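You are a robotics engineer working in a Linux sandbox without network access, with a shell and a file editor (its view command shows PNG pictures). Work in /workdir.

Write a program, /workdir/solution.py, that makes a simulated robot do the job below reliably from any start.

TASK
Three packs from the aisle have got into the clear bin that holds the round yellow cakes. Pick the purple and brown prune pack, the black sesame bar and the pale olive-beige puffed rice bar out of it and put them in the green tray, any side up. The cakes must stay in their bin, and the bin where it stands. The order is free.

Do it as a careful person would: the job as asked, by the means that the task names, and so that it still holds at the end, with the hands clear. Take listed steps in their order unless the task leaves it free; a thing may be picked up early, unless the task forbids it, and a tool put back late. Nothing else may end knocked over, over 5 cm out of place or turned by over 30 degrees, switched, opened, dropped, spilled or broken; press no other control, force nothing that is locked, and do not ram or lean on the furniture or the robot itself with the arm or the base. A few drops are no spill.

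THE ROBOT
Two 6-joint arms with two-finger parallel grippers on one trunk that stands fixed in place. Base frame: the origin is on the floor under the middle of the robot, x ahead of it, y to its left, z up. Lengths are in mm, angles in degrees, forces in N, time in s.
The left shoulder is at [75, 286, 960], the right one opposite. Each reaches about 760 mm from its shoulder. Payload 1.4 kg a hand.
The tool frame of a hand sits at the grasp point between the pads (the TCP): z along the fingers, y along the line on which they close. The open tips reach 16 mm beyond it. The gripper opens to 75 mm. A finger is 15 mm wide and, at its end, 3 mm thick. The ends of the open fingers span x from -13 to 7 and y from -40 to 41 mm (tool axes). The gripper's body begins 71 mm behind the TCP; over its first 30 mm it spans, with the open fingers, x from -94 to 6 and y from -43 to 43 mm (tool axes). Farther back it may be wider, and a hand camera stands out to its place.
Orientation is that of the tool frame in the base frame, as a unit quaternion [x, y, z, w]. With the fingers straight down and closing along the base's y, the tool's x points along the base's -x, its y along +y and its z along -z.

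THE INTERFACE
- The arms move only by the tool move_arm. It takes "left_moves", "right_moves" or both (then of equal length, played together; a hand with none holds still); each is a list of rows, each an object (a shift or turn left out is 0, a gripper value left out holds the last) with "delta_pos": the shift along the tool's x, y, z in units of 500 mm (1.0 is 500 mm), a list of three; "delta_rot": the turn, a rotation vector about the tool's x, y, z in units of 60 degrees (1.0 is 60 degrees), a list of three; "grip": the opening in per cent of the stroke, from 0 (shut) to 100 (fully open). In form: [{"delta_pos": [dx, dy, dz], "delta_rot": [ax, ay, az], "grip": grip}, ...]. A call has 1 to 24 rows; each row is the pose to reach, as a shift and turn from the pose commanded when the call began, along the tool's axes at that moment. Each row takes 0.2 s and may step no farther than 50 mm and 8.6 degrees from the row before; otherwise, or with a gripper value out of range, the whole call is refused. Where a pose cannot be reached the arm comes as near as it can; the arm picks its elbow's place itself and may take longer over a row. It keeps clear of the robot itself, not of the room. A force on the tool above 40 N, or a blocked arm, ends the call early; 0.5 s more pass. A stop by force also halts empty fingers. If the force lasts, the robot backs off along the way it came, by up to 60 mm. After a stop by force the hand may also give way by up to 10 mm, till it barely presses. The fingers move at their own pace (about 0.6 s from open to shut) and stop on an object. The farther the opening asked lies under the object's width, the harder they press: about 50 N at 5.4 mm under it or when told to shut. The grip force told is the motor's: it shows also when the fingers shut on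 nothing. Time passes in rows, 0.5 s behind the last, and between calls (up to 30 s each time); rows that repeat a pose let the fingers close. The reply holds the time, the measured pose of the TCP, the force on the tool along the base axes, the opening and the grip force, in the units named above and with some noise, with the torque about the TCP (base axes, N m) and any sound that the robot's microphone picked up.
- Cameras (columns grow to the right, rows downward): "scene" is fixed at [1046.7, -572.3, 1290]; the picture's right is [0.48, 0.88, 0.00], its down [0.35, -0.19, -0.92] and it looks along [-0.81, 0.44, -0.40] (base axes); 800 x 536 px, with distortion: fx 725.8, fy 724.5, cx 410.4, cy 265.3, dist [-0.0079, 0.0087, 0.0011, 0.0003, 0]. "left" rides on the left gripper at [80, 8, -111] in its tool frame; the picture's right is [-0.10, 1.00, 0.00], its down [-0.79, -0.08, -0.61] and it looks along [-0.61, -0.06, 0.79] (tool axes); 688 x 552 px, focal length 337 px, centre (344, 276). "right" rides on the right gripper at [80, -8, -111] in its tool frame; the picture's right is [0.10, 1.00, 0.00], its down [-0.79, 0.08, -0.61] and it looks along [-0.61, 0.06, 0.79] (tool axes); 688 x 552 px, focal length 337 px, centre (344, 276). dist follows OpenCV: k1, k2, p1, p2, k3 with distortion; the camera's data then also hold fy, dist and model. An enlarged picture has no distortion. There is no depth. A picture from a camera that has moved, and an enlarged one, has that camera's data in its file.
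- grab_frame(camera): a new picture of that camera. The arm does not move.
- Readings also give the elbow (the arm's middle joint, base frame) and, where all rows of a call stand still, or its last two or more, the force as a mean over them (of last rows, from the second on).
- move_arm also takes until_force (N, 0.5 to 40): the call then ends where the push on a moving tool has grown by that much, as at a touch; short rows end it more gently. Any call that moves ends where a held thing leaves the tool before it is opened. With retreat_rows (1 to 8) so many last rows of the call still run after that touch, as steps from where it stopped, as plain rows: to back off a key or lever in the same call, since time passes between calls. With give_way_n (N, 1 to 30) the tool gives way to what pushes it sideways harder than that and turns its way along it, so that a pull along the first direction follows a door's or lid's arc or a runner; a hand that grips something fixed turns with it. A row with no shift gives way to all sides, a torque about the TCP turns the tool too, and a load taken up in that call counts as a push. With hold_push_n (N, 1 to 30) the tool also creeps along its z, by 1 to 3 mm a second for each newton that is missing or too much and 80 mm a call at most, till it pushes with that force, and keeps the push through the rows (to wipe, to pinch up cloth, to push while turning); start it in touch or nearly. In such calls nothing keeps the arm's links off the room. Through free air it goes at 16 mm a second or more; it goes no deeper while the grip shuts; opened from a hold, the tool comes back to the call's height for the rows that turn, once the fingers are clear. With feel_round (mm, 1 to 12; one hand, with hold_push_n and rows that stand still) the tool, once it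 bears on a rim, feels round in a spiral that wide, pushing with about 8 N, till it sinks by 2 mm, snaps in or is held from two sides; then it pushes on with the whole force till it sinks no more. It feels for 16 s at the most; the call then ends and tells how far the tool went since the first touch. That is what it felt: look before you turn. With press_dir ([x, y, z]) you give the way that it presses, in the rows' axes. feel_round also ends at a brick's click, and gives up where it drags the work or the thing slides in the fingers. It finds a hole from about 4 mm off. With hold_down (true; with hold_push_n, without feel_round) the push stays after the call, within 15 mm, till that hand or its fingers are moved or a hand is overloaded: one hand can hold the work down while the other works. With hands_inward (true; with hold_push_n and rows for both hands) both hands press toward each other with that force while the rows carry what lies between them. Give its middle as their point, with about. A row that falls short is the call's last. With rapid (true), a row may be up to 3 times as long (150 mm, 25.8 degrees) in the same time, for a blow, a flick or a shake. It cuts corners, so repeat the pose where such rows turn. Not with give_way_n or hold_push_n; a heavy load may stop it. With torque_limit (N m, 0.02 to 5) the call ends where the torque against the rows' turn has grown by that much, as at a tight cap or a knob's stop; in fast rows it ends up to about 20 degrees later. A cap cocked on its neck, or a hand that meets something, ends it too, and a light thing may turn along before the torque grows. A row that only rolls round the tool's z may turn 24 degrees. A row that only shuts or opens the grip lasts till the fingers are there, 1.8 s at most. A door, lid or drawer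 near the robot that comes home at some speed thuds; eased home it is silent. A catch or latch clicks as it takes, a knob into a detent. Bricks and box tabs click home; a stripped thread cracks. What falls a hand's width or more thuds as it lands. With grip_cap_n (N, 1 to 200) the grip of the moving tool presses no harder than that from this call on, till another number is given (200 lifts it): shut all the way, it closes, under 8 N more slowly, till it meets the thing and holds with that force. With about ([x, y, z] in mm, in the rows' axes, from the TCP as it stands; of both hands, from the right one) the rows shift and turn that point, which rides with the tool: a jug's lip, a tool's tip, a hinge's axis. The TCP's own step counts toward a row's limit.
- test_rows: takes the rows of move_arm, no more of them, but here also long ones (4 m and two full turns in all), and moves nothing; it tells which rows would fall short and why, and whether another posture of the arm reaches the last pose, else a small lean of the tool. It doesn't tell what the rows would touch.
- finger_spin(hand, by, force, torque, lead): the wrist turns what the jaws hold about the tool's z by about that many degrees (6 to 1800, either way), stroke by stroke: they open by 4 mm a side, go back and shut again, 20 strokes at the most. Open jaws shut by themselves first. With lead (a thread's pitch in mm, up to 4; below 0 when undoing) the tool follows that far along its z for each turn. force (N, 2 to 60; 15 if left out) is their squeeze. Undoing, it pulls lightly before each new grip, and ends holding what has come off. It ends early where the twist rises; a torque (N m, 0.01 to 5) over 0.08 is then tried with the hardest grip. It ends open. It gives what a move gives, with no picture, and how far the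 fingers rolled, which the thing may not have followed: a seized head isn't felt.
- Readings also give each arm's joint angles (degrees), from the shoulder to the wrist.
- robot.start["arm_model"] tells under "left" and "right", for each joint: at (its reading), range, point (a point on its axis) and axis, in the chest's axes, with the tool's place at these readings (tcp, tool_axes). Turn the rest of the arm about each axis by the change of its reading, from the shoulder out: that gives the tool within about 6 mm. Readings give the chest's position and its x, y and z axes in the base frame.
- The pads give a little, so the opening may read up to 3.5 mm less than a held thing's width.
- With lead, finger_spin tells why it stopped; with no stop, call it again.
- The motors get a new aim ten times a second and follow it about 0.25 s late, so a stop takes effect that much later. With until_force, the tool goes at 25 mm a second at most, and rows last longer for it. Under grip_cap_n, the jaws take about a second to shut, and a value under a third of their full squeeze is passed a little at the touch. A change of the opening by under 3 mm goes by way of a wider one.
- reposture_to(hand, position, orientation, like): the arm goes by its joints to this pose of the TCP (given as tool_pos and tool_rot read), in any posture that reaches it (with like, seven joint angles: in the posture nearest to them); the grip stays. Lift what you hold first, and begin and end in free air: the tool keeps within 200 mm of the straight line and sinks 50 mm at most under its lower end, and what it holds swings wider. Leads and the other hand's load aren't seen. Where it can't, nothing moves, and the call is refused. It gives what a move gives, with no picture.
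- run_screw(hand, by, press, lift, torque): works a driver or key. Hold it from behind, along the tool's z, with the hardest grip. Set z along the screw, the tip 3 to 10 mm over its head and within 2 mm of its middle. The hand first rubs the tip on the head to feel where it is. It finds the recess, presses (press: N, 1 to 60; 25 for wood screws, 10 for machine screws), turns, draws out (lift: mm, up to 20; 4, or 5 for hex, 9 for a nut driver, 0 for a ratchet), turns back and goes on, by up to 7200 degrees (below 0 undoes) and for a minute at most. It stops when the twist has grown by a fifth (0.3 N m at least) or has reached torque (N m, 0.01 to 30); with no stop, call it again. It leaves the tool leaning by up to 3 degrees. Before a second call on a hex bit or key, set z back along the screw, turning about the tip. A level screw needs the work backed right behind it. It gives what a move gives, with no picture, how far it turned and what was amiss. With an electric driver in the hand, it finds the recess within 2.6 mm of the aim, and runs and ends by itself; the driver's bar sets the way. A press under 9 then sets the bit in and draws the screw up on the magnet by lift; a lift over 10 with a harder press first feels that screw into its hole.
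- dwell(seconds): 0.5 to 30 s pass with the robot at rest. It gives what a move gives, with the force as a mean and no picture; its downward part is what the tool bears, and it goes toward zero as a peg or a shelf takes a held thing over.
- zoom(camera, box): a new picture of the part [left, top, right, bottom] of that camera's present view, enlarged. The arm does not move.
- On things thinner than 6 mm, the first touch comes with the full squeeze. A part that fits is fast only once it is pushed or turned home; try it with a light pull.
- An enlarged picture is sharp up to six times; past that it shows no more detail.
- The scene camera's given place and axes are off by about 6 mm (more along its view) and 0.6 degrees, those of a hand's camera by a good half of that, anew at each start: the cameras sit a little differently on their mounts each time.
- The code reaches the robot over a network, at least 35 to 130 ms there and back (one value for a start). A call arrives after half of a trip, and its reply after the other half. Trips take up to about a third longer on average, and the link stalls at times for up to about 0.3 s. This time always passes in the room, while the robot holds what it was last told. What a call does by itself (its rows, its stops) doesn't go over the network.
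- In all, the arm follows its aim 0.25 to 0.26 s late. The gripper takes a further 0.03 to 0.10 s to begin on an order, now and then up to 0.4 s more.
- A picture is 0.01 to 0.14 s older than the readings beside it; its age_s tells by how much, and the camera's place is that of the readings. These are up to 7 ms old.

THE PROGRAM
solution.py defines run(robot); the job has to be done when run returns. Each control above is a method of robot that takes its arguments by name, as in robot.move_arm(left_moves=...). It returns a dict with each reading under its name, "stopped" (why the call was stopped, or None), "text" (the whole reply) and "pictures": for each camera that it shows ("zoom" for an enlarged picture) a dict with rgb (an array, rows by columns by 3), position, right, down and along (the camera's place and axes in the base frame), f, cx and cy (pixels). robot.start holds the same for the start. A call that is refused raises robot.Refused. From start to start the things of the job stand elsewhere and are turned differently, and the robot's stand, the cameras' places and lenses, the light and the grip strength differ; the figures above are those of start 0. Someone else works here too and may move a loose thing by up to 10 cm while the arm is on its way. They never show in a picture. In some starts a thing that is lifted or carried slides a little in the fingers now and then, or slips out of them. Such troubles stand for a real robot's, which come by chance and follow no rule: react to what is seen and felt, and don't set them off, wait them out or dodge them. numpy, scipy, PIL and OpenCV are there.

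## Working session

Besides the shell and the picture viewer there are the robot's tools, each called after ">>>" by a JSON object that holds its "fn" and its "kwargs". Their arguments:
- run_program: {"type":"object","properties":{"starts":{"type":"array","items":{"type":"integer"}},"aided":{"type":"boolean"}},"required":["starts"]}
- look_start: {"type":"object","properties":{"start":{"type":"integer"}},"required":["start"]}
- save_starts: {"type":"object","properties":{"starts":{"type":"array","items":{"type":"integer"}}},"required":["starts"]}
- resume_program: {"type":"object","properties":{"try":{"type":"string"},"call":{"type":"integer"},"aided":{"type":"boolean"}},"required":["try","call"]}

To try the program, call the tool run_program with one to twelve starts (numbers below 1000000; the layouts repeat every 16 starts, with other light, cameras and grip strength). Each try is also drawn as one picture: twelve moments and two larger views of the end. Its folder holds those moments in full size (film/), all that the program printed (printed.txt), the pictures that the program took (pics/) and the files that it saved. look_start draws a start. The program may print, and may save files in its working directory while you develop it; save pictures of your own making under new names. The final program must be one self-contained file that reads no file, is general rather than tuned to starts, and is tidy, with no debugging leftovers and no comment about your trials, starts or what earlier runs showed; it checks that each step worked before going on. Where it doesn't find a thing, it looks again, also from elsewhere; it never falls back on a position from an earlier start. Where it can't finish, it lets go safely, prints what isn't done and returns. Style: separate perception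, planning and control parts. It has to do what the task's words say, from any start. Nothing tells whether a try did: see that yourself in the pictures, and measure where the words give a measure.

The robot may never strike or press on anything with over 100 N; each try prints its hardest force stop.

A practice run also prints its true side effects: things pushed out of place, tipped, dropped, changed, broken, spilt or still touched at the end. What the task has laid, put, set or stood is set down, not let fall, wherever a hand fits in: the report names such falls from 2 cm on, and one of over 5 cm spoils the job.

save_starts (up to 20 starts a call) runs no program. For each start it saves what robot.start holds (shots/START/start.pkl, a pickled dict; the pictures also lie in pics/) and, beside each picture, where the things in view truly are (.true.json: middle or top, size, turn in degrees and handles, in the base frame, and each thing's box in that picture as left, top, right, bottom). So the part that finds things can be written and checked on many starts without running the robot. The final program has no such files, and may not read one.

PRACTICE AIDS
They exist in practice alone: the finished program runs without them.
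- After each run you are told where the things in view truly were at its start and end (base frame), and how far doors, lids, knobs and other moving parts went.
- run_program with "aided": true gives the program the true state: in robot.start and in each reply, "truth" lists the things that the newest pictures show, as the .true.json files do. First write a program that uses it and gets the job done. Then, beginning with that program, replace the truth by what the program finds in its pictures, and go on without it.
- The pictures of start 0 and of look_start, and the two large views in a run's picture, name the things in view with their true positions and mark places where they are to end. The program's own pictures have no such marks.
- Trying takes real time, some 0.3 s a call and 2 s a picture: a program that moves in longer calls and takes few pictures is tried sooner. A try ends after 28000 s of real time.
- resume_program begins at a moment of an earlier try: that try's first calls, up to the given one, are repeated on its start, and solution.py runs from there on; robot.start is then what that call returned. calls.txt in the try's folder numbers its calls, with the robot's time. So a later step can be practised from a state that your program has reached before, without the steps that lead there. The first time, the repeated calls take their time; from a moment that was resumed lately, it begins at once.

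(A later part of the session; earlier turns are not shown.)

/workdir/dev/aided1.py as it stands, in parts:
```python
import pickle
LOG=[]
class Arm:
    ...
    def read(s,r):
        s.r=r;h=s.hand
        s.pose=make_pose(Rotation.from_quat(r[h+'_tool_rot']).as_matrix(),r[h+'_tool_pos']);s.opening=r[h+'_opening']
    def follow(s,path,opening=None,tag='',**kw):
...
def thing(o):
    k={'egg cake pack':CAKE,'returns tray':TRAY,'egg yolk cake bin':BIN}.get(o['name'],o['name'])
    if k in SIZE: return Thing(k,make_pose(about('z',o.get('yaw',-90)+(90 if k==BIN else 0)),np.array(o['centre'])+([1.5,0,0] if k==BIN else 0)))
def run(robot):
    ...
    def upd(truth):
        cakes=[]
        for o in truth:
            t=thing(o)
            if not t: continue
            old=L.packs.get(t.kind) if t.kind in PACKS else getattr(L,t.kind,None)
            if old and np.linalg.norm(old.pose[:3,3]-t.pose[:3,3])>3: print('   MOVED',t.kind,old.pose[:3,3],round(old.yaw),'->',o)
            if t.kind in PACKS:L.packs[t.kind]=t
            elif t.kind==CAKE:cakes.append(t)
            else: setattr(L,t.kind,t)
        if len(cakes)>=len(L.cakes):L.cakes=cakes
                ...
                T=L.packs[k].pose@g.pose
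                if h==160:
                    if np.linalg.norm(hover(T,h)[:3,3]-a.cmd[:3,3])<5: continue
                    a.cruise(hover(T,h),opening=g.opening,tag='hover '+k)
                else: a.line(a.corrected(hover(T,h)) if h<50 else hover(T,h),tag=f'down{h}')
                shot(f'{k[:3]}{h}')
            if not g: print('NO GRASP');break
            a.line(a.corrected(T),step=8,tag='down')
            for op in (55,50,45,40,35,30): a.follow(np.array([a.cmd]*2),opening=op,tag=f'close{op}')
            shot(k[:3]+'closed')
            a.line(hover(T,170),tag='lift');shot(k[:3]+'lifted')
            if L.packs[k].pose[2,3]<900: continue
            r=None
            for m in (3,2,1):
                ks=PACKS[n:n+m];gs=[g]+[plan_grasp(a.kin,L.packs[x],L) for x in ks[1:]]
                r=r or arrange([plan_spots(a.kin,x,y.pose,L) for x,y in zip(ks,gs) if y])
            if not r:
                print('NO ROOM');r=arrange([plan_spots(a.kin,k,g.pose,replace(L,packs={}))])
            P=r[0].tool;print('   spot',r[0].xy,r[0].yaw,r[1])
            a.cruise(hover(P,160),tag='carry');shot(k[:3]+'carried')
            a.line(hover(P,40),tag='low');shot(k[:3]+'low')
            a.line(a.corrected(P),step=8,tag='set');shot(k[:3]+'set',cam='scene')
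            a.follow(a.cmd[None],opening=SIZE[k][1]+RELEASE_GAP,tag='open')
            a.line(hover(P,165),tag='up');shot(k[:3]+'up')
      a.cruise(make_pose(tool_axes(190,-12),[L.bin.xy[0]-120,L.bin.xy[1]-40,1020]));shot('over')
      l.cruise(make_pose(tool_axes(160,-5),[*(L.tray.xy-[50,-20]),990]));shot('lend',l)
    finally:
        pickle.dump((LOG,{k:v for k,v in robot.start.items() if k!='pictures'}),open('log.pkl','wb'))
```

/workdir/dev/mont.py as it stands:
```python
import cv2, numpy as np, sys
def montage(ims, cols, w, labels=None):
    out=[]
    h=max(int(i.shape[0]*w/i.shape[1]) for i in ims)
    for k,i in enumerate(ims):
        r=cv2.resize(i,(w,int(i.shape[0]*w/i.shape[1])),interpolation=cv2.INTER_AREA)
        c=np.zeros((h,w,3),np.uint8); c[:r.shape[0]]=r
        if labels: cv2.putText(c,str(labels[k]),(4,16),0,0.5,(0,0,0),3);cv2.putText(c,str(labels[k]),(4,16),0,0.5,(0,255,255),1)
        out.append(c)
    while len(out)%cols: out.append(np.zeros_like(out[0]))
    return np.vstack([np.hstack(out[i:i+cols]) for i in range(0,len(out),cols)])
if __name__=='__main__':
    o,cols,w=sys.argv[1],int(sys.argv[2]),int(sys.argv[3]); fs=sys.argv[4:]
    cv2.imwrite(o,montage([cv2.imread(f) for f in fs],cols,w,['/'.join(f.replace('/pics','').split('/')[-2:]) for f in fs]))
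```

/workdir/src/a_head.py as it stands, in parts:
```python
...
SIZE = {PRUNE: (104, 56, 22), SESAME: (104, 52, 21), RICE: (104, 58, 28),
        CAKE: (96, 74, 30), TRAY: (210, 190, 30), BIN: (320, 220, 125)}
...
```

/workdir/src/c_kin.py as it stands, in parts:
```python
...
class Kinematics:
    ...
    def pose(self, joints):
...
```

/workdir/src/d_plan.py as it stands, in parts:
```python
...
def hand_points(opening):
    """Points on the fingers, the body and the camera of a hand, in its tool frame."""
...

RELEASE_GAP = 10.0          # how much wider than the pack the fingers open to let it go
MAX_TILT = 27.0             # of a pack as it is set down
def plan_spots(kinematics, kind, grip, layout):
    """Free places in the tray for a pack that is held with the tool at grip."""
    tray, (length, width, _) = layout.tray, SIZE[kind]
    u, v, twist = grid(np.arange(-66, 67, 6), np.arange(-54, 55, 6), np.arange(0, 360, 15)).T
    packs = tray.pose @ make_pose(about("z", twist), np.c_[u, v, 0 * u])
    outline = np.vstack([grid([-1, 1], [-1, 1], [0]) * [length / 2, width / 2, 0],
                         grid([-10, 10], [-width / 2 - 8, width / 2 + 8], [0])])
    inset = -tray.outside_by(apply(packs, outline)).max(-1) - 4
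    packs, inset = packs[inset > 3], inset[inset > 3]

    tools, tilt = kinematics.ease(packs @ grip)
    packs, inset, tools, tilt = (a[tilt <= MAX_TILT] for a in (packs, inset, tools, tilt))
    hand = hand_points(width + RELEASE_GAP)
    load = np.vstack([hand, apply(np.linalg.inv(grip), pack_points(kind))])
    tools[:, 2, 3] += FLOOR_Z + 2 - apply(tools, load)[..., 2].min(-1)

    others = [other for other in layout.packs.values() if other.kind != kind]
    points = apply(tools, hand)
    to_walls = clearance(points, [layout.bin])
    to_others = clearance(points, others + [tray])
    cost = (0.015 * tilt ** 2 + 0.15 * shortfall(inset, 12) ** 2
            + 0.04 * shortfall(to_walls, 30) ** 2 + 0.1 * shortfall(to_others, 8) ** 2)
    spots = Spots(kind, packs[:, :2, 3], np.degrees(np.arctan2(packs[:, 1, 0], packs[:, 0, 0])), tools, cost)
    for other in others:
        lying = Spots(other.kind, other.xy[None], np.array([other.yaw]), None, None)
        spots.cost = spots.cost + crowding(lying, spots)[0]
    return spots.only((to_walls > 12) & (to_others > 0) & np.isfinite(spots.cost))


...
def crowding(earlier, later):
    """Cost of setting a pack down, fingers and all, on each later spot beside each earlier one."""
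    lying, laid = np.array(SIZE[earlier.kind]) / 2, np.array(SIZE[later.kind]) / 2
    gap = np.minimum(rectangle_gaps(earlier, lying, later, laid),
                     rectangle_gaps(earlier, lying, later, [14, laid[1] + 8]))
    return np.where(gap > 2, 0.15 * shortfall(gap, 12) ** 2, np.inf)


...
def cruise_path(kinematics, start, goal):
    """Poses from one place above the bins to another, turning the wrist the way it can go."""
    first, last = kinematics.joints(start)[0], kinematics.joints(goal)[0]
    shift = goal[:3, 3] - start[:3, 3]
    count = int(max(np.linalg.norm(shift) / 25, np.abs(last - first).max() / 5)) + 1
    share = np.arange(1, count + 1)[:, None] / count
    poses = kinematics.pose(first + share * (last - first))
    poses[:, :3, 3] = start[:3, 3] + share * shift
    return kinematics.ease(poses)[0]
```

>>> {"fn": "run_program", "kwargs": {"starts": [1], "aided": true}}

```text
start 1: the program ran to its end; ended at 178 s after 123 calls; force stops 0; side effects: none; picture: runs/005_start1/film.png
truly, at the start (base frame, mm): prune pack middle [515.0, -210.0, 815.0], turned -90.0 degrees; returns tray middle [401.0, 153.0, 815.0], turned 0.0 degrees; sesame bar middle [519.0, -106.0, 814.0], turned -90.0 degrees; puffed rice bar middle [415.0, -115.0, 818.0], turned -90.0 degrees; egg cake pack middle [410.0, -220.0, 819.0], turned 0.0 degrees; egg yolk cake bin middle [499.0, -160.0, 862.0], turned -90.0 degrees; ginger biscuit pack middle [656.0, 139.0, 878.0], turned -88.0 degrees; ginger biscuit pack middle [639.0, 34.0, 834.0], turned -91.0 degrees; ginger biscuit pack middle [641.0, 140.0, 833.0], turned -91.0 degrees; bayberry sachet middle [640.0, -462.0, 849.0], turned 173.0 degrees
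truly, at the end (base frame, mm): prune pack middle [386.0, 119.0, 824.0]; returns tray middle [411.0, 155.0, 815.0], turned 0.0 degrees; sesame bar middle [357.0, 118.0, 813.0]; puffed rice bar middle [459.0, 183.0, 817.0]; egg cake pack middle [410.0, -220.0, 819.0], turned 0.0 degrees; egg yolk cake bin middle [499.0, -160.0, 862.0], turned -90.0 degrees; egg cake pack middle [611.0, -130.0, 819.0], turned -90.0 degrees; ginger biscuit pack middle [656.0, 139.0, 878.0], turned -88.0 degrees; ginger biscuit pack middle [641.0, 140.0, 833.0], turned -91.0 degrees; matcha wafer pack middle [640.0, 275.0, 831.0], turned -89.0 degrees; bayberry sachet middle [666.0, -351.0, 880.0], turned 61.0 degrees; ginger biscuit pack middle [639.0, 34.0, 834.0], turned -91.0 degrees; bayberry sachet middle [689.0, -334.0, 897.0], turned -92.0 degrees; matcha wafer pack middle [674.0, 274.0, 831.0], turned -89.0 degrees; bayberry sachet middle [663.0, -366.0, 846.0], turned -149.0 degrees; matcha wafer pack middle [656.0, 374.0, 869.0], turned -96.0 degrees
truly, parts that move: top left bench drawer slides from 0 (shut) to 400 (open) mm: 0 at the start, 0 to 0 on the way, 0 at the end
[ 514.1 -209.3  823.4] err [2.1 1.9 4.8] f [1.4, 0.8, 1.0] op 43.9 0.7  
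148.0 r close40 [ 514.4 -209.7  823.2] err [2.4 1.5 4.6] f [0.1, 0.8, 0.7] op 39.6 0.8  
149.9 r close35 [ 513.  -210.8  822.9] err [1.  0.4 4.3] f [-9.5, -3.6, 1.1] op 37.9 0.9  
151.5 r close30 [ 514.4 -210.1  822.5] err [2.4 1.1 3.9] f [4.8, 3.3, 2.5] op 29.9 1.5  
154.0 r lift [ 512.7 -180.8  986.1] err [ 0.3  0.4 -8.4] f [6.2, 2.9, 0.1] op 29.9 1.2  
   MOVED prune pack [ 516. -212.  814.] -90 -> {'name': 'prune pack', 'centre': [516.0, -185.0, 973.0], 'corners': [[548.0, -232.0, 976.0], [534.0, -135.0, 983.0], [485.0, -140.0, 972.0], [494.0, -236.0, 965.0]], 'top_z': 987.0}
NO ROOM
   spot [375. 137.] 119.99999999999999 0.0
159.4 r carry [443.9 -11.7 986.5] err [ 3.3 -2.  -3. ] f [9.6, 4.3, 3.3] op 29.9 1.3  
162.9 r carry [392.2 109.  979.9] err [ 1.8 -1.3 -6.1] f [11.5, 8.7, 2.9] op 29.8 0.8  
   MOVED prune pack [ 516. -185.  973.] -90 -> {'name': 'prune pack', 'centre': [398.0, 96.0, 959.0], 'corners': [[446.0, 67.0, 963.0], [399.0, 151.0, 957.0], [349.0, 127.0, 960.0], [402.0, 43.0, 964.0]], 'top_z': 971.0}
165.0 r low [382.6 122.5 867.8] err [ 0.4 -2.   1.8] f [-4.4, -4.3, -1.4] op 29.8 1.4  
   MOVED prune pack [398.  96. 959.] -90 -> {'name': 'prune pack', 'centre': [389.0, 109.0, 851.0], 'corners': [[438.0, 80.0, 853.0], [390.0, 164.0, 848.0], [340.0, 139.0, 850.0], [395.0, 56.0, 860.0]], 'top_z': 864.0}
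166.9 r set [381.6 135.8 839.1] err [ 5.3 -0.3 15. ] f [-2.4, -2.9, 2.7] op 29.8 1.8  
   MOVED prune pack [389. 109. 851.] -90 -> {'name': 'prune pack', 'centre': [389.0, 121.0, 825.0], 'corners': [[437.0, 93.0, 825.0], [389.0, 176.0, 822.0], [340.0, 151.0, 828.0], [394.0, 68.0, 832.0]], 'top_z': 838.0}
168.5 r open [383.5 136.1 840.7] err [ 7.2  0.  16.6] f [0.3, 0.2, 0.3] op 65.7 0.1  
170.9 r up [395.7 115.1 982.5] err [ 5.3  4.8 -8.5] f [-1.3, -0.7, -3.6] op 65.7 0.1  
   MOVED prune pack [389. 121. 825.] -90 -> {'name': 'prune pack', 'centre': [386.0, 119.0, 824.0], 'corners': [[432.0, 88.0, 807.0], [378.0, 174.0, 808.0], [342.0, 151.0, 842.0], [395.0, 65.0, 840.0]], 'top_z': 845.0}
   MOVED sesame bar [370. 126. 812.] -90 -> {'name': 'sesame bar', 'centre': [357.0, 118.0, 813.0], 'corners': [[404.0, 88.0, 814.0], [353.0, 176.0, 814.0], [310.0, 151.0, 817.0], [362.0, 64.0, 819.0]], 'top_z': 824.0}
175.5 r  [ 380.9 -198.1 1018. ] err [ 0.4  1.9 -2. ] f [7.4, 4.0, 4.4] op 65.7 0.0  
178.0 l  [357.5 174.9 989.9] err [-3.5 -0.1 -0.1] f [-7.0, 2.9, -3.9] op 74.9 0.1
```

```bash
cd /workdir; sed -e "s/{'name': '[a-z ]*', //; s/\.0//g" runs/005_start1/printed.txt | cut -c1-170 | sed -n '7,62p' | grep -v 'close[345]5'; python3 dev/mont.py /tmp/m.jpg 6 330 $(ls runs/005_start1/pics/*_right.png | tail -n +4)
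```

```text
18.9 r down [ 416.5 -119.6  828.2] err [ 4.2 -1.9  6.1] f [0.6, -1.6, 2.7] op 69 0  
21.9 r close50 [ 415.3 -118.3  827.3] err [ 3.  -0.6  5.2] f [-6.4, -2.5, 6.4] op 51.7 3  
25.6 r close40 [ 415.3 -117.8  827.1] err [ 3.  -0.1  5. ] f [-2.9, -0.6, 1.5] op 39.3 0.8  
28.7 r close30 [ 415.4 -117.8  827. ] err [ 3.1 -0.1  4.9] f [-1.7, -0.9, 1.1] op 29.5 2.1  
31.2 r lift [ 422.2 -143.6  993.1] err [-0.2  2.3 -4.6] f [-3.4, 0, -2.1] op 29.5 1.6  
   MOVED puffed rice bar [ 415. -114.  819.] -90 -> 'centre': [420, -137, 983], 'corners': [[442, -186, 977], [449, -86, 985], [391, -87, 982], [396, -184, 984]], 'top_z'
   spot [437. 189.] 165 22.285036481395462
38.1 r carry [410.6  13.1 999.4] err [0.5 0.4 4. ] f [4.6, 2.1, 2.3] op 29.3 1.6  
42.7 r carry [398.7 170.1 997.4] err [ 0.9 -1.2  4.3] f [-4.2, -10.6, -3.6] op 29.3 1.2  
43.5 r carry [397.9 179.  986.2] err [ 0.8 -0.2 -6.8] f [4.9, 11.4, 2.5] op 29.3 1.3  
   MOVED puffed rice bar [ 420. -137.  983.] -90 -> 'centre': [418, 171, 966], 'corners': [[470, 191, 974], [376, 205, 964], [366, 166, 961], [463, 133, 971]], 'top_z': 9
45.7 r low [417.7 185.2 876.9] err [-1.2  0.1  3.9] f [-1.3, -2.1, 0.4] op 29.3 1.8  
   MOVED puffed rice bar [418. 171. 966.] -90 -> 'centre': [435, 176, 859], 'corners': [[487, 197, 862], [392, 210, 856], [385, 168, 849], [481, 139, 863]], 'top_z': 877}
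47.7 r set [433.1 190.2 838.2] err [-1.5  1.2  9.2] f [-4.7, -8.4, 0.3] op 29.3 1.2  
   MOVED puffed rice bar [435. 176. 859.] -90 -> 'centre': [450, 181, 821], 'corners': [[502, 202, 823], [407, 214, 817], [398, 174, 819], [496, 144, 824]], 'top_z': 840}
48.8 r open [436.2 195.  840.2] err [ 1.6  6.  11.2] f [-0.6, 0.9, 2.4] op 68.5 0  
51.2 r up [399.6 179.8 986.9] err [  2.5   0.6 -11.1] f [-2.6, -7.7, -3.8] op 68.5 0.1  
   MOVED tray [401. 153. 815.] 0 -> 'centre': [402, 147, 815], 'size': [210, 190, 30], 'yaw': 0, 'tilt': 0, 'foot_top_z': [800, 830]}
   MOVED puffed rice bar [450. 181. 821.] -90 -> 'centre': [451, 175, 818], 'corners': [[503, 197, 823], [404, 210, 814], [397, 156, 811], [498, 140, 820]], 'top_z': 832}
56.3 r hover sesame bar [456.9  25.5 992.9] err [0.3 0.5 1.8] f [6.7, 7.4, 4.4] op 75.3 0.1  
60.9 r hover sesame bar [ 515.3 -129.1  977.5] err [-0.7  0.2 -6.8] f [11.2, 2.8, 2.9] op 75.3 0.2  
61.8 r hover sesame bar [ 518.1 -137.5  980.8] err [-0.9 -0.5 -3.2] f [-1.5, -0.2, -1] op 75.3 0  
64 r down75 [ 520.8 -133.3  904.7] err [ 1.8 -3.2  5.7] f [-1.6, -1.4, 1.6] op 75.3 0.1  
65.6 r down30 [ 518.8 -116.4  854.6] err [ 1.6 -1.7  6.4] f [-3, -0.3, 0.9] op 75.3 0  
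67.1 r down [ 521.1 -109.8  826.9] err [ 3.7 -1.9  9.3] f [-0.3, -0.8, 2.8] op 75.3 0  
69.4 r close50 [ 521.  -109.7  826.4] err [ 3.6 -1.8  8.8] f [-5.4, -2.4, 2.4] op 49.9 0.1  
72.9 r close40 [ 521.1 -108.8  826.4] err [ 3.7 -0.9  8.8] f [5.3, -0.5, 2.5] op 40.3 0.3  
76.6 r close30 [ 521.  -107.9  826.3] err [ 3.6 -0.   8.7] f [0.7, -1, 1.6] op 28.9 1.2  
79.1 r lift [ 521.6 -136.2  983.1] err [  2.6   0.8 -10.9] f [6.3, 0.8, -0.2] op 30.2 0  
   MOVED sesame bar [ 521. -106.  813.] -90 -> 'centre': [508, -110, 815], 'corners': [[535, -160, 819], [532, -57, 815], [481, -59, 814], [485, -161, 819]], 'top_z': 825
80.9 r hover sesame bar [ 511.3 -138.3  979.5] err [ 3.3  2.7 -5.5] f [6.7, 0.6, 1.3] op 75.1 0.2  
83.4 r down75 [ 508.4 -136.   898. ] err [ 0.4 -1.9 -2. ] f [-4.4, -0.2, -0.8] op 75.1 0.1  
85 r down30 [ 509.1 -119.8  863.3] err [1.5 0.2 6.4] f [-0.3, -0.4, 2] op 75.1 0.1  
86.8 r down [ 511.  -115.3  827. ] err [ 4.5 -1.5  8.4] f [-0.1, -1.4, 1.6] op 75.1 0.1  
89 r close50 [ 512.1 -115.4  826.1] err [ 5.6 -1.6  7.5] f [-2.8, -0.5, 2.1] op 49.8 0.1  
91.7 r close40 [ 512.3 -114.8  826. ] err [ 5.8 -1.   7.4] f [1.7, -0.4, 1.8] op 40.2 0.1  
95.2 r close30 [ 511.  -114.3  825.6] err [ 4.5 -0.5  7. ] f [-2.9, 1.2, 2.3] op 30.8 3  
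   MOVED sesame bar [ 508. -110.  815.] -90 -> 'centre': [511, -107, 814], 'corners': [[529, -157, 819], [534, -55, 815], [483, -57, 815], [493, -160, 818]], 'top_z': 825
97.7 r lift [ 507.2 -140.8  983.6] err [ -0.8   0.2 -11.4] f [-2.6, 0.4, -3.9] op 29.3 0.1  
   MOVED sesame bar [ 511. -107.  814.] -90 -> 'centre': [499, -109, 814], 'corners': [[523, -159, 819], [521, -56, 815], [470, -59, 814], [478, -161, 819]], 'top_z': 825
99.7 r hover sesame bar [ 498.9 -140.2  977.5] err [-0.1 -0.2 -6.5] f [6.7, 0.9, 2] op 74.9 0.2  
102.2 r down75 [ 499.1 -136.8  897.4] err [ 0.1 -3.7 -1.6] f [-2.4, -0.8, 0.4] op 74.9 0.1  
103.8 r down30 [ 501.3 -118.9  861.3] err [ 2.4 -1.7  5.8] f [3.4, -0.2, 1.4] op 74.9 0  
105.6 r down [ 499.8 -111.9  826.7] err [ 3.2 -1.   8.5] f [-0.9, -2, 2.8] op 74.9 0  
108 r close50 [ 499.9 -111.9  826.6] err [ 3.3 -1.   8.4] f [-0.2, 0.1, 2] op 50.2 0.1  
```

View /tmp/m.jpg

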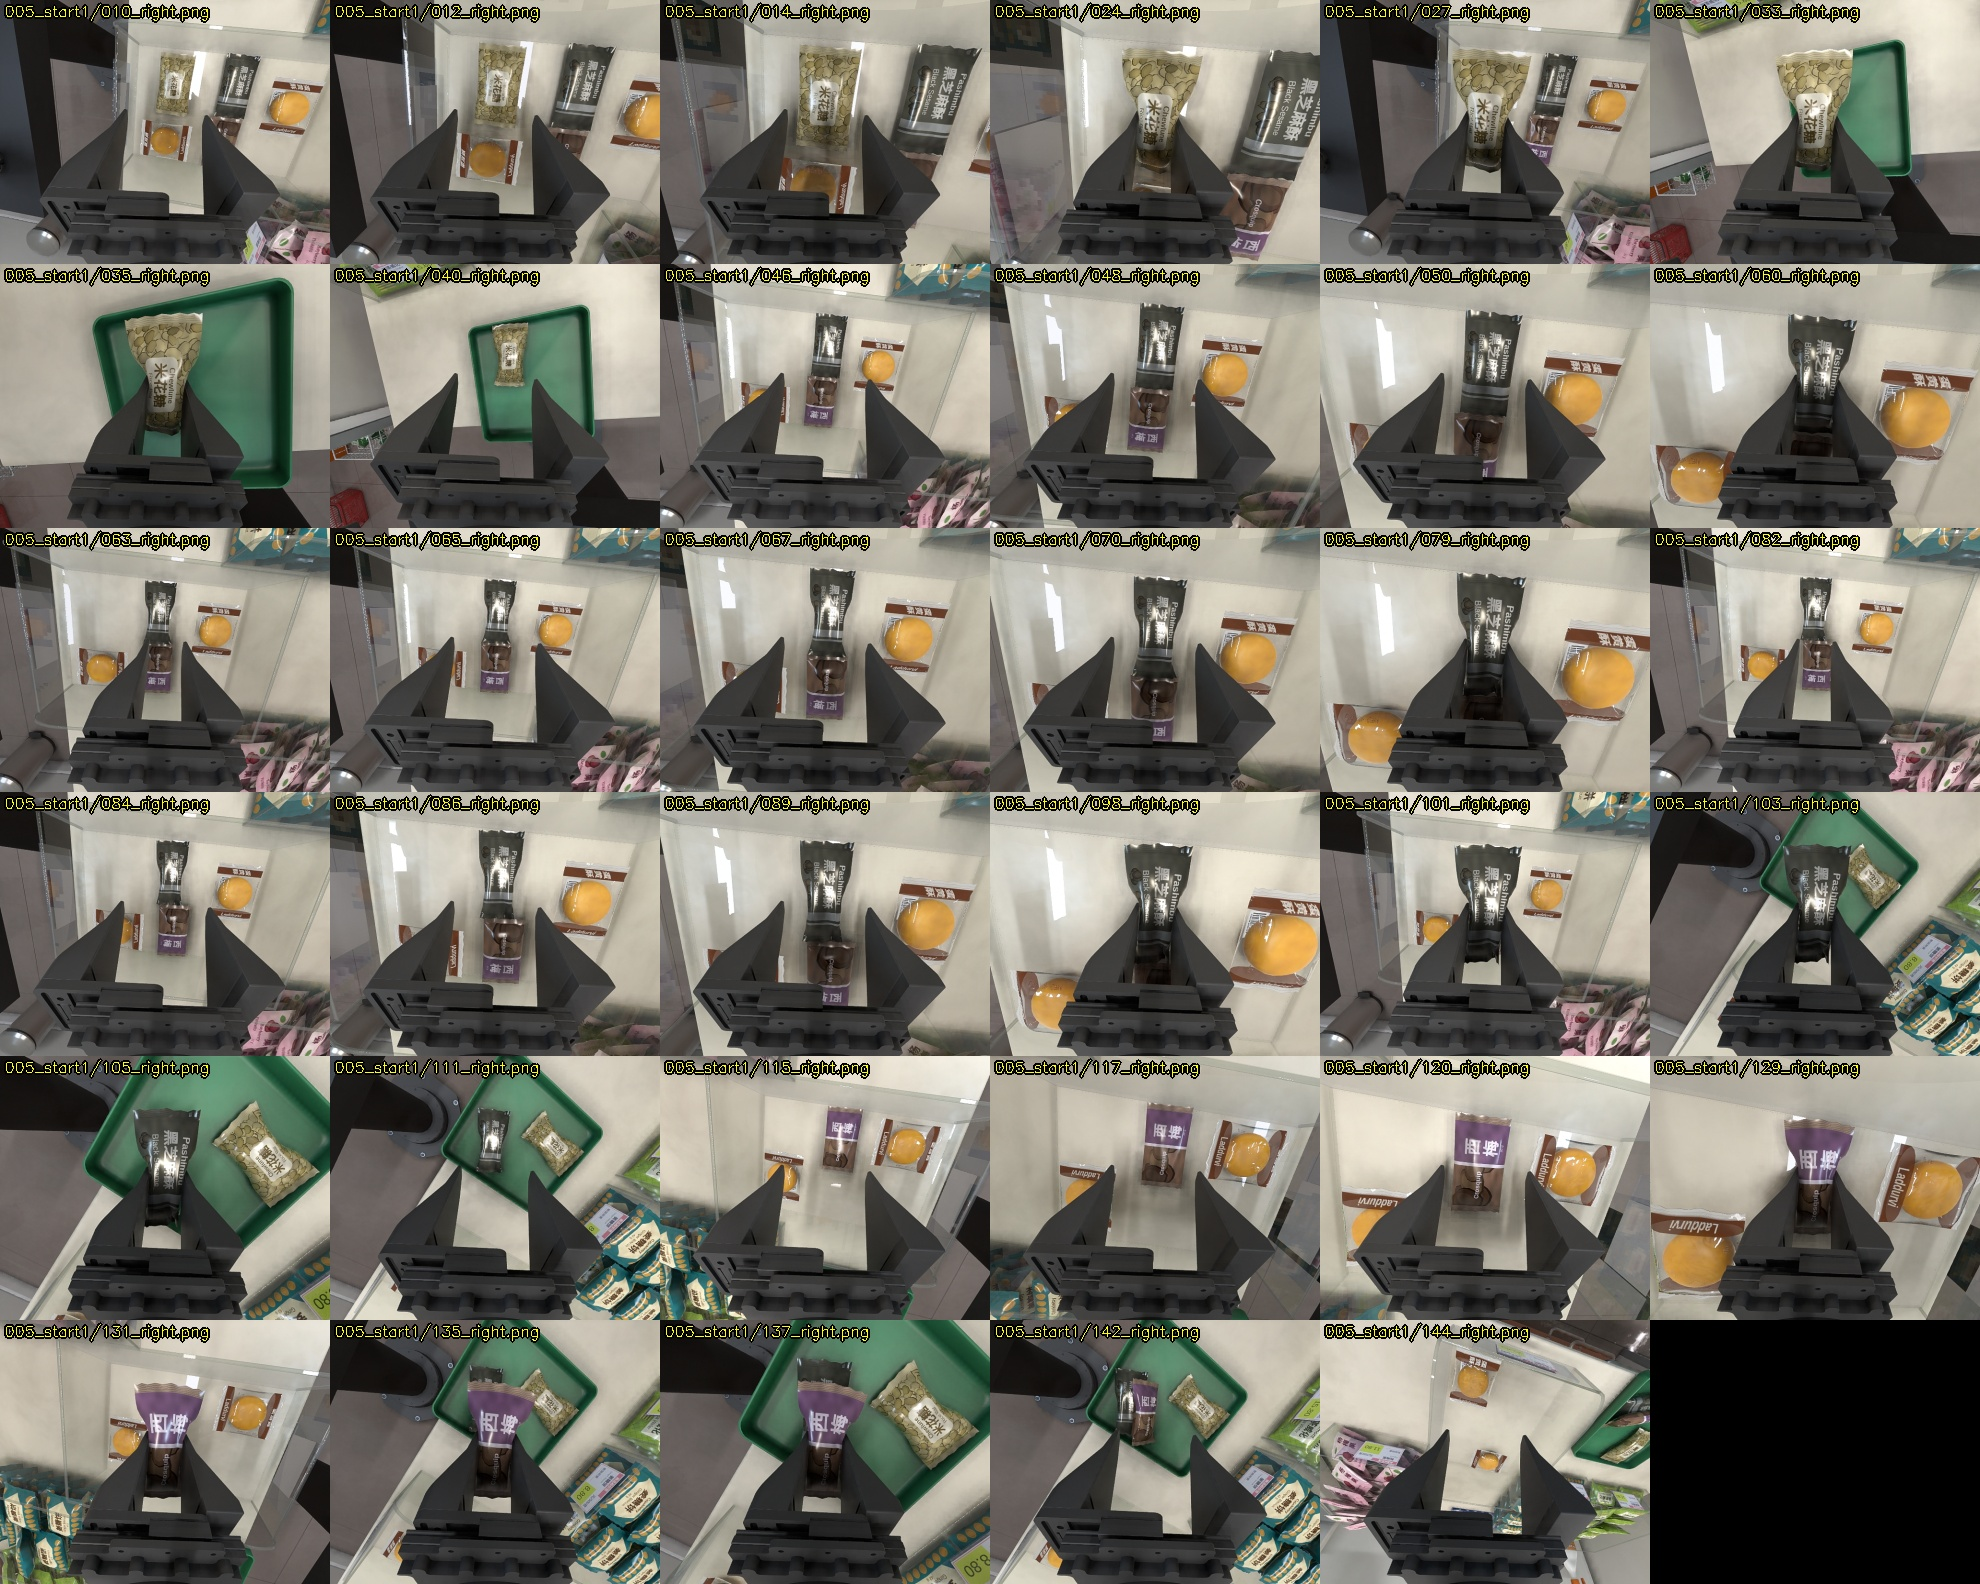

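```bash
cd /workdir; python3 - <<'E'
s=open('dev/aided1.py').read()
s=s.replace("""    if k in SIZE: return""","""    if 'corners' in o:
        c=np.array(o['corners']);u=c[1]-c[0]+c[2]-c[3];v=c[2]-c[1]+c[3]-c[0];u=max(u,v,key=np.linalg.norm);o=dict(o,yaw=np.degrees(np.arctan2(u[1],u[0])))
    if k in SIZE: return""")
s=s.replace("""            for op in (55,50,45,40,35,30): a.follow(np.array([a.cmd]*2),opening=op,tag=f'close{op}')
""","""            a.follow(a.cmd[None],opening=0,grip_cap_n=8,tag='close')
""").replace("opening=SIZE[k][1]+RELEASE_GAP","opening=RELEASE_OPENING")
s=s.replace("""if old and np.linalg.norm(old.pose[:3,3]-t.pose[:3,3])>3: print('   MOVED',t.kind,old.pose[:3,3],round(old.yaw),'->',o)""","""if old and np.linalg.norm(old.pose[:3,3]-t.pose[:3,3])>3: print('   MOVED',t.kind,old.pose[:3,3],round(old.yaw),'->',o['centre'],round(t.yaw))""")
s=s.replace("import pickle\n","import pickle,sys\nsys.stdout=open('out.txt','w',1)\n")
open('dev/aided1.py','w').write(s)
s=open('src/d_plan.py').read()
s=s.replace("RELEASE_GAP = 10.0          # how much wider than the pack the fingers open to let it go","RELEASE_OPENING = 50.0      # a pinched pack keeps a waist, so this lets it go")
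s=s.replace("hand_points(width + RELEASE_GAP)","hand_points(RELEASE_OPENING)")
s=s.replace("[-width / 2 - 8, width / 2 + 8]","[-31, 31]").replace("[14, laid[1] + 8]","[14, 30]")
s=s.replace("np.linalg.norm(shift) / 25, np.abs(last - first).max() / 5","np.linalg.norm(shift) / 38, np.abs(last - first).max() / 6")
s=s.replace("np.arange(-66, 67, 6), np.arange(-54, 55, 6), np.arange(0, 360, 15)","np.arange(-64, 65, 8), np.arange(-56, 57, 8), np.arange(0, 360, 15)")
open('src/d_plan.py','w').write(s)
E
cat src/a_head.py src/c_kin.py src/d_plan.py dev/aided1.py > solution.py
```

```text
(no output)
```

>>> {"fn": "run_program", "kwargs": {"starts": [2,3,4,6], "aided": true}}

```text
start 2: the program ran to its end; ended at 117 s after 73 calls; force stops 0; side effects: none; picture: runs/006_start2/film.png
truly, at the start (base frame, mm): prune pack middle [565.0, -210.0, 815.0], turned -90.0 degrees; returns tray middle [485.0, 160.0, 815.0], turned -94.0 degrees; sesame bar middle [569.0, -106.0, 814.0], turned -90.0 degrees; puffed rice bar middle [465.0, -115.0, 818.0], turned -90.0 degrees; egg cake pack middle [460.0, -220.0, 819.0], turned 0.0 degrees; egg yolk cake bin middle [549.0, -160.0, 862.0], turned -90.0 degrees
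truly, at the end (base frame, mm): prune pack middle [456.0, 106.0, 830.0]; returns tray middle [483.0, 152.0, 815.0], turned -93.0 degrees; sesame bar middle [470.0, 102.0, 813.0]; puffed rice bar middle [486.0, 184.0, 818.0]; egg cake pack middle [460.0, -220.0, 819.0], turned 0.0 degrees; egg yolk cake bin middle [549.0, -160.0, 862.0], turned -90.0 degrees; ginger biscuit pack middle [706.0, 139.0, 878.0], turned -88.0 degrees; ginger biscuit pack middle [691.0, 140.0, 833.0], turned -91.0 degrees; egg cake pack middle [660.0, -130.0, 819.0], turned -90.0 degrees; matcha wafer pack middle [690.0, 275.0, 831.0], turned -89.0 degrees; ginger biscuit pack middle [689.0, 34.0, 834.0], turned -91.0 degrees; ginger biscuit pack middle [739.0, 139.0, 836.0], turned -91.0 degrees; matcha wafer pack middle [724.0, 274.0, 831.0], turned -89.0 degrees; bayberry sachet middle [716.0, -351.0, 880.0], turned 61.0 degrees; bayberry sachet middle [739.0, -334.0, 897.0], turned -92.0 degrees; matcha wafer pack middle [706.0, 374.0, 869.0], turned -96.0 degrees
truly, parts that move: top left bench drawer slides from 0 (shut) to 400 (open) mm: 0 at the start, 0 to 0 on the way, 0 at the end

start 3: the program crashed; ended at 80 s after 50 calls; force stops 0; side effects: none; picture: runs/006_start3/film.png
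truly, at the start (base frame, mm): prune pack middle [515.0, -160.0, 815.0], turned -90.0 degrees; returns tray middle [424.0, 196.0, 815.0], turned -70.0 degrees; sesame bar middle [519.0, -56.0, 814.0], turned -90.0 degrees; puffed rice bar middle [415.0, -65.0, 818.0], turned -90.0 degrees; egg cake pack middle [410.0, -170.0, 819.0], turned 0.0 degrees; egg yolk cake bin middle [499.0, -110.0, 862.0], turned -90.0 degrees; egg cake pack middle [610.0, -80.0, 819.0], turned -90.0 degrees; ginger biscuit pack middle [639.0, 84.0, 834.0], turned -91.0 degrees; ginger biscuit pack middle [656.0, 189.0, 878.0], turned -88.0 degrees; bayberry sachet middle [666.0, -301.0, 880.0], turned 61.0 degrees; ginger biscuit pack middle [641.0, 190.0, 833.0], turned -91.0 degrees; bayberry sachet middle [689.0, -284.0, 897.0], turned -92.0 degrees; bayberry sachet middle [663.0, -316.0, 846.0], turned -149.0 degrees
truly, at the end (base frame, mm): prune pack middle [513.0, -162.0, 815.0], turned -88.0 degrees; returns tray middle [425.0, 191.0, 815.0], turned -69.0 degrees; sesame bar middle [440.0, 138.0, 815.0]; puffed rice bar middle [434.0, 219.0, 818.0]; ginger biscuit pack middle [656.0, 189.0, 878.0], turned -88.0 degrees; ginger biscuit pack middle [639.0, 84.0, 834.0], turned -91.0 degrees; ginger biscuit pack middle [641.0, 190.0, 833.0], turned -91.0 degrees; egg yolk cake bin middle [499.0, -110.0, 862.0], turned -90.0 degrees; ginger biscuit pack middle [685.0, 83.0, 834.0], turned -91.0 degrees; ginger biscuit pack middle [704.0, 82.0, 880.0], turned -91.0 degrees; ginger biscuit pack middle [689.0, 189.0, 836.0], turned -91.0 degrees; matcha wafer pack middle [640.0, 325.0, 831.0], turned -89.0 degrees; egg cake pack middle [610.0, -80.0, 819.0], turned -90.0 degrees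; egg cake pack middle [410.0, -170.0, 819.0], turned 0.0 degrees; top left bench drawer middle [536.0, 200.0, 657.0], slid to 0.0 (shut 0.0, open 400.0); ginger biscuit pack middle [739.0, 181.0, 885.0], turned -83.0 degrees
truly, parts that move: top left bench drawer slides from 0 (shut) to 400 (open) mm: 0 at the start, 0 to 0 on the way, 0 at the end
Traceback (most recent call last):
  File "solution.py", line 445, in run
    a.cruise(hover(T,h),opening=g.opening,tag='hover '+k)
    ~~~~~~~~^^^^^^^^^^^^^^^^^^^^^^^^^^^^^^^^^^^^^^^^^^^^^
  File "solution.py", line 402, in cruise
    def cruise(s,goal,**kw): return s.follow(cruise_path(s.kin,s.cmd,s.kin.ease(goal)[0]),**kw)
                                    ~~~~~~~~^^^^^^^^^^^^^^^^^^^^^^^^^^^^^^^^^^^^^^^^^^^^^^^^^^^
  File "solution.py", line 396, in follow
    r=s.robot.move_arm(**{s.hand+'_moves':rows},**kw);s.read(r);s.cmd=part[-1]
Refused: row 4 steps farther than a row can; nothing moved

start 4: the program ran to its end; ended at 100 s after 71 calls; force stops 0; side effects: none; picture: runs/006_start4/film.png
truly, at the start (base frame, mm): prune pack middle [515.0, -210.0, 815.0], turned -90.0 degrees; returns tray middle [429.0, 147.0, 815.0], turned -150.0 degrees; sesame bar middle [519.0, -106.0, 814.0], turned -90.0 degrees; puffed rice bar middle [415.0, -115.0, 818.0], turned -90.0 degrees; egg cake pack middle [410.0, -220.0, 819.0], turned 0.0 degrees; egg yolk cake bin middle [499.0, -160.0, 862.0], turned -90.0 degrees; egg cake pack middle [610.0, -130.0, 819.0], turned -90.0 degrees; bayberry sachet middle [666.0, -351.0, 880.0], turned 61.0 degrees; bayberry sachet middle [689.0, -334.0, 897.0], turned -92.0 degrees; bayberry sachet middle [663.0, -366.0, 846.0], turned -149.0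 degrees; ginger biscuit pack middle [639.0, 34.0, 834.0], turned -91.0 degrees; ginger biscuit pack middle [656.0, 139.0, 878.0], turned -88.0 degrees; ginger biscuit pack middle [641.0, 140.0, 833.0], turned -91.0 degrees; bayberry sachet middle [669.0, -348.0, 813.0], turned 68.0 degrees; bayberry sachet middle [640.0, -462.0, 849.0], turned 173.0 degrees; bayberry sachet middle [701.0, -349.0, 858.0], turned 82.0 degrees
truly, at the end (base frame, mm): prune pack middle [425.0, 138.0, 824.0]; returns tray middle [428.0, 147.0, 815.0], turned -150.0 degrees; sesame bar middle [451.0, 156.0, 813.0]; puffed rice bar middle [356.0, 124.0, 817.0]; egg cake pack middle [410.0, -220.0, 819.0], turned 0.0 degrees; egg yolk cake bin middle [499.0, -160.0, 862.0], turned -90.0 degrees; ginger biscuit pack middle [656.0, 139.0, 878.0], turned -88.0 degrees; ginger biscuit pack middle [641.0, 140.0, 833.0], turned -91.0 degrees; egg cake pack middle [610.0, -130.0, 819.0], turned -90.0 degrees; matcha wafer pack middle [640.0, 275.0, 831.0], turned -89.0 degrees; ginger biscuit pack middle [639.0, 34.0, 834.0], turned -91.0 degrees; ginger biscuit pack middle [689.0, 139.0, 836.0], turned -91.0 degrees; bayberry sachet middle [666.0, -351.0, 880.0], turned 61.0 degrees; matcha wafer pack middle [674.0, 274.0, 831.0], turned -89.0 degrees; bayberry sachet middle [689.0, -334.0, 897.0], turned -92.0 degrees; matcha wafer pack middle [656.0, 374.0, 869.0], turned -96.0 degrees
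truly, parts that move: top left bench drawer slides from 0 (shut) to 400 (open) mm: 0 at the start, 0 to 0 on the way, 0 at the end

start 6: the program ran to its end; ended at 134 s after 85 calls; force stops 0; side effects: none; picture: runs/006_start6/film.png
truly, at the start (base frame, mm): prune pack middle [565.0, -160.0, 815.0], turned -90.0 degrees; returns tray middle [517.0, 148.0, 815.0], turned 103.0 degrees; sesame bar middle [569.0, -56.0, 814.0], turned -90.0 degrees; puffed rice bar middle [465.0, -65.0, 818.0], turned -90.0 degrees; egg cake pack middle [460.0, -170.0, 819.0], turned 0.0 degrees; egg yolk cake bin middle [549.0, -110.0, 862.0], turned -90.0 degrees
truly, at the end (base frame, mm): prune pack middle [505.0, 133.0, 832.0]; returns tray middle [517.0, 145.0, 815.0], turned 103.0 degrees; sesame bar middle [499.0, 124.0, 815.0]; puffed rice bar middle [484.0, 201.0, 819.0]; egg cake pack middle [460.0, -170.0, 819.0], turned 0.0 degrees; egg yolk cake bin middle [549.0, -110.0, 862.0], turned -90.0 degrees; ginger biscuit pack middle [706.0, 189.0, 878.0], turned -88.0 degrees; ginger biscuit pack middle [691.0, 190.0, 833.0], turned -91.0 degrees; ginger biscuit pack middle [689.0, 84.0, 834.0], turned -91.0 degrees; egg cake pack middle [660.0, -80.0, 819.0], turned -90.0 degrees; matcha wafer pack middle [690.0, 325.0, 831.0], turned -89.0 degrees; ginger biscuit pack middle [754.0, 82.0, 880.0], turned -91.0 degrees; ginger biscuit pack middle [735.0, 83.0, 834.0], turned -91.0 degrees; ginger biscuit pack middle [789.0, 181.0, 885.0], turned -83.0 degrees; matcha wafer pack middle [724.0, 324.0, 831.0], turned -89.0 degrees; bayberry sachet middle [716.0, -301.0, 880.0], turned 61.0 degrees
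truly, parts that move: top left bench drawer slides from 0 (shut) to 400 (open) mm: 0 at the start, 0 to 0 on the way, 0 at the end
```

```bash
cd /workdir; for r in runs/00[6-9]*; do echo == $r; grep -E 'close|lift |NO|MOVED tray|spot| set |open' $r/out.txt | cut -c1-130; done | head -90
```

```text
== runs/006_start2
21.3 r close [ 466.4 -117.2  827.5] err [3.1 0.2 6.5] f [1.8, -1.4, 2.3] op 20.3 5.4  
23.9 r lift [ 473.  -144.8  988.2] err [ 0.6  1.1 -9.5] f [-2.7, 0.5, -3.9] op 16.9 5.4  
   spot [478.7 184.5] 161.0 7.257944952264549
38.0 r set [474.9 182.5 835.1] err [-2.7 -0.7  4.4] f [-5.2, -7.9, 1.5] op 17.0 6.0  
39.7 r open [476.8 186.8 842.8] err [-0.8  3.6 12.1] f [-0.4, 0.0, 0.7] op 49.9 0.1  
   MOVED tray [485. 160. 815.] -94 -> [483.0, 152.0, 815.0] -93
61.5 r close [ 569.9 -110.9  822.1] err [ 1.5 -2.   4.4] f [-5.3, -1.1, 1.3] op 6.4 5.6  
64.1 r lift [ 568.7 -136.1  984.2] err [-0.3  0.9 -9.8] f [-4.2, 0.6, -2.5] op 6.5 5.1  
   spot [464.5 104.9] 162.0 0.03375
77.5 r set [462.7 107.3 828.6] err [-0.2  2.4  9.7] f [-1.5, -1.4, 1.3] op 5.4 6.5  
78.9 r open [462.7 106.5 825.4] err [-0.2  1.6  6.5] f [-0.8, -0.8, 1.3] op 50.3 0.1  
96.1 r close [ 565.6 -208.1  831.1] err [0.1 0.2 3.2] f [-6.0, -2.3, -0.5] op 6.1 5.7  
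98.7 r lift [ 555.9 -186.8  989.9] err [-0.1 -3.  -7.7] f [-8.6, -4.6, -3.8] op 5.8 4.9  
NO ROOM
   spot [464.9 112.9] -17.999999999999993 0.0
105.8 r set [463.4 120.8 838.9] err [-0.9  7.  10.8] f [3.8, 8.1, 2.1] op 4.7 6.4  
107.0 r open [463.6 121.  838.8] err [-0.7  7.2 10.7] f [-5.2, -5.9, 1.5] op 49.7 0.1  
== runs/006_start3
19.7 r close [413.4 -65.1 828.3] err [0.4 2.4 5.5] f [-0.2, -0.3, 2.4] op 17.9 7.0  
22.2 r lift [421.4 -93.2 990.9] err [-1.   2.7 -6.8] f [-5.9, 0.4, -3.8] op 14.1 6.2  
   spot [413.1 226.1] 169.99999999999997 3.8577094868015163
36.2 r set [411.4 230.5 845.7] err [ 0.   4.2 17.7] f [-8.5, -14.9, 2.4] op 14.4 6.8  
38.2 r open [414.  235.7 854.4] err [ 2.6  9.4 26.4] f [1.9, 0.8, 1.0] op 50.0 0.0  
   MOVED tray [425. 197. 815.] -70 -> [425.0, 191.0, 815.0] -69
60.1 r close [523.  -58.4 821.5] err [ 4.7 -0.4  5.6] f [1.8, -1.6, 2.4] op 3.6 27.9  
62.8 r lift [521.  -86.7 983.1] err [  2.    0.3 -10.9] f [-1.1, 0.9, -2.1] op 5.3 11.0  
   spot [424.4 147.9] 171.0 0.054429411872323905
75.9 r set [421.7 150.6 834. ] err [-1.1  1.8 11.8] f [-7.3, -10.7, 2.5] op 5.4 11.7  
77.2 r open [422.7 152.4 833.4] err [-0.1  3.6 11.2] f [-0.5, 2.8, 2.6] op 49.8 0.0  
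== runs/006_start4
19.5 r close [ 414.9 -115.2  827. ] err [2.2 0.3 3.8] f [-2.3, -0.6, 1.8] op 19.4 4.4  
22.1 r lift [ 422.7 -144.2  991.5] err [ 0.3  1.7 -6.2] f [-2.5, 0.6, -1.9] op 13.5 6.4  
   spot [357.6 142.7] -60.00000000000002 33.80054098531829
30.2 r set [362.8 140.7 836.8] err [ 4.8 -0.5 13. ] f [0.6, -1.6, 3.8] op 13.5 7.5  
31.3 r open [362.5 140.  833.1] err [ 4.5 -1.2  9.3] f [-0.3, -1.3, 2.1] op 49.2 0.0  
47.8 r close [ 519.2 -110.4  819.6] err [ 2.4 -1.3  4.7] f [-1.0, -0.7, 2.2] op 5.3 11.7  
50.5 r lift [ 520.5 -136.7  983.4] err [  1.5   0.3 -10.6] f [7.0, 1.9, 0.4] op 5.2 11.3  
   spot [439.9 144.1] -60.00000000000002 1.2149999999999999
57.6 r set [441.5 139.4 825.9] err [ 0.8 -2.7  3.7] f [-7.2, -6.7, 0.9] op 5.2 11.4  
59.0 r open [444.5 141.7 829. ] err [ 3.8 -0.4  6.8] f [-0.6, -0.2, 1.6] op 50.0 0.0  
79.9 r close [ 515.4 -207.8  827.1] err [3.2 2.5 9. ] f [-3.3, -0.8, 1.3] op 5.0 17.8  
82.5 r lift [ 515.3 -182.8  985.3] err [ 0.8 -0.6 -9.2] f [5.1, 2.5, 0.6] op 5.6 8.9  
NO ROOM
   spot [429.1 129.1] -15.000000000000014 0.0
89.8 r set [427.7 135.5 838.8] err [ 0.6  5.9 16.4] f [1.5, 3.3, 2.9] op 5.7 9.4  
91.0 r open [427.5 134.7 836.5] err [ 0.4  5.1 14.1] f [-3.9, -6.4, 2.1] op 49.7 0.1  
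== runs/006_start6
21.6 r close [468.1 -66.8 826.7] err [3.  3.  6.1] f [-0.6, -1.6, 2.1] op 17.5 4.7  
24.2 r lift [472.2 -95.7 988. ] err [-0.2  0.2 -9.7] f [-3.7, 0.2, -2.6] op 15.7 4.0  
   spot [492.4 183.4] 163.0 9.10230325630251
38.6 r set [489.1 180.3 833.1] err [-4.6 -2.5  2.2] f [-4.7, -6.4, 0.9] op 15.2 3.8  
39.8 r open [491.8 184.5 837.2] err [-1.9  1.7  6.3] f [-2.4, -1.3, 1.2] op 50.4 0.1  
62.6 r close [573.7 -59.  827. ] err [ 1.5 -1.6  3.4] f [5.2, 0.3, 2.1] op 2.7 21.6  
64.9 r lift [567.6 -76.8 932.8] err [ -1.4  10.2 -61.2] f [-1.2, 0.0, 0.8] op 0.0 0.1 stopped in row 8 (right hand): the held thin
77.4 r close [552.4 -56.4 826.3] err [-1.5  0.1 -7.4] f [9.5, 2.8, 0.1] op 2.1 55.2  
80.0 r lift [550.2 -79.9 972. ] err [ -2.2   0.1 -23.5] f [8.2, 2.8, 0.1] op 4.0 7.6  
   spot [510.4 102.4] -17.00000000000002 1.2149999999999999
93.3 r set [508.3 106.6 831.8] err [-4.3  3.6  2. ] f [-2.1, -1.0, 1.1] op 2.3 4.1  
94.7 r open [510.1 105.8 828. ] err [-2.5  2.8 -1.8] f [-4.0, -3.8, 0.5] op 50.0 0.0  
111.6 r close [ 562.4 -156.5  829.3] err [-2.1  2.1 -3.2] f [-3.6, -1.0, 0.8] op 3.2 18.6  
114.2 r lift [ 547.3 -134.2  986.5] err [  0.5   0.4 -15. ] f [-5.3, -4.2, -3.9] op 3.5 18.8  
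NO ROOM
   spot [508.6 110.2] -17.00000000000002 0.0
121.4 r set [504.  113.4 839. ] err [-4.6  5.8  3.3] f [1.0, 2.5, 1.2] op 3.1 4.9  
122.6 r open [504.2 112.5 835.3] err [-4.4  4.9 -0.4] f [-2.1, -1.3, 0.1] op 50.5 0.0  
```

```bash
cd /workdir; grep -A22 '^62.6' runs/006_start6/out.txt | cut -c1-330; grep -h MOVED runs/006_start[234]/out.txt | head -0; python3 - <<'E'
import pickle,cv2,sys
sys.path.insert(0,'dev');from mont import montage
ims=[];lab=[]
for s in (6,2,3,4):
    L,_=pickle.load(open(f'runs/006_start{s}/log.pkl','rb'))
    for e in L:
        if e['tag'] in('sesclosed','seslifted','sesup','lend','prulifted') :
            ims.append(cv2.imdecode(e['pic']['rgb'],1)[:440,:,::-1]);lab.append(f"{s} {e['tag']}")
cv2.imwrite('/tmp/m.jpg',montage(ims,5,400,lab))
E
```

```text
62.6 r close [573.7 -59.  827. ] err [ 1.5 -1.6  3.4] f [5.2, 0.3, 2.1] op 2.7 21.6  
   MOVED sesame bar [569. -56. 814.] -90 -> [567.0, -56.0, 817.0] 96
64.9 r lift [567.6 -76.8 932.8] err [ -1.4  10.2 -61.2] f [-1.2, 0.0, 0.8] op 0.0 0.1 stopped in row 8 (right hand): the held thing left the tool; the commanded pose is now the measured one ['stopped in row 8 (right hand): the held thing left the tool; the commanded pose is now the measured one']
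   MOVED sesame bar [567. -56. 817.] 96 -> [550.0, -57.0, 817.0] 98
66.4 r hover sesame bar [555.5 -82.9 966.4] err [  4.2  -1.6 -21.2] f [6.4, 1.1, 1.2] op 74.5 0.1  
68.7 r down75 [553.4 -76.3 902.3] err [ 1.7 -1.4  1.8] f [2.9, 1.3, 2.0] op 74.5 0.0  
70.3 r down30 [544.  -67.3 845.6] err [-4.6 -3.  -8.2] f [-2.2, -1.4, -0.1] op 74.5 0.1  
71.8 r down [551.1 -56.8 829.4] err [-2.8 -0.3 -4.3] f [-11.6, -3.9, 0.1] op 74.5 0.1  
77.4 r close [552.4 -56.4 826.3] err [-1.5  0.1 -7.4] f [9.5, 2.8, 0.1] op 2.1 55.2  
80.0 r lift [550.2 -79.9 972. ] err [ -2.2   0.1 -23.5] f [8.2, 2.8, 0.1] op 4.0 7.6  
   MOVED sesame bar [548. -57. 818.] 110 -> [548.0, -74.0, 968.0] 111
   spot [510.4 102.4] -17.00000000000002 1.2149999999999999
85.4 r carry [510.7  20.6 982.8] err [ 0.1 -3.  -8.9] f [-9.2, -8.7, -5.1] op 3.6 4.5  
89.1 r carry [480.   99.3 980.8] err [ 0.7 -1.9 -8. ] f [7.2, 8.0, 2.7] op 2.7 4.5  
   MOVED sesame bar [548. -74. 968.] 111 -> [471.0, 117.0, 968.0] 165
91.3 r low [491.9 102.6 867.7] err [-4.6  0.2 -1.1] f [0.9, 3.2, 1.4] op 2.3 3.6  
   MOVED sesame bar [471. 117. 968.] 165 -> [480.0, 119.0, 853.0] 167
93.3 r set [508.3 106.6 831.8] err [-4.3  3.6  2. ] f [-2.1, -1.0, 1.1] op 2.3 4.1  
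   MOVED sesame bar [480. 119. 853.] 167 -> [494.0, 120.0, 819.0] 168
94.7 r open [510.1 105.8 828. ] err [-2.5  2.8 -1.8] f [-4.0, -3.8, 0.5] op 50.0 0.0  
97.1 r up [481.9 103.1 975.2] err [  2.6   1.9 -18.6] f [2.9, 3.6, -0.8] op 50.0 0.0  
   MOVED sesame bar [494. 120. 819.] 168 -> [496.0, 122.0, 816.0] 166
100.0 r hover prune pack [ 547.9 -131.3  987.1] err [ 1.1  3.3 -4.4] f [7.1, 5.1, 4.1] op 74.8 0.1  
```

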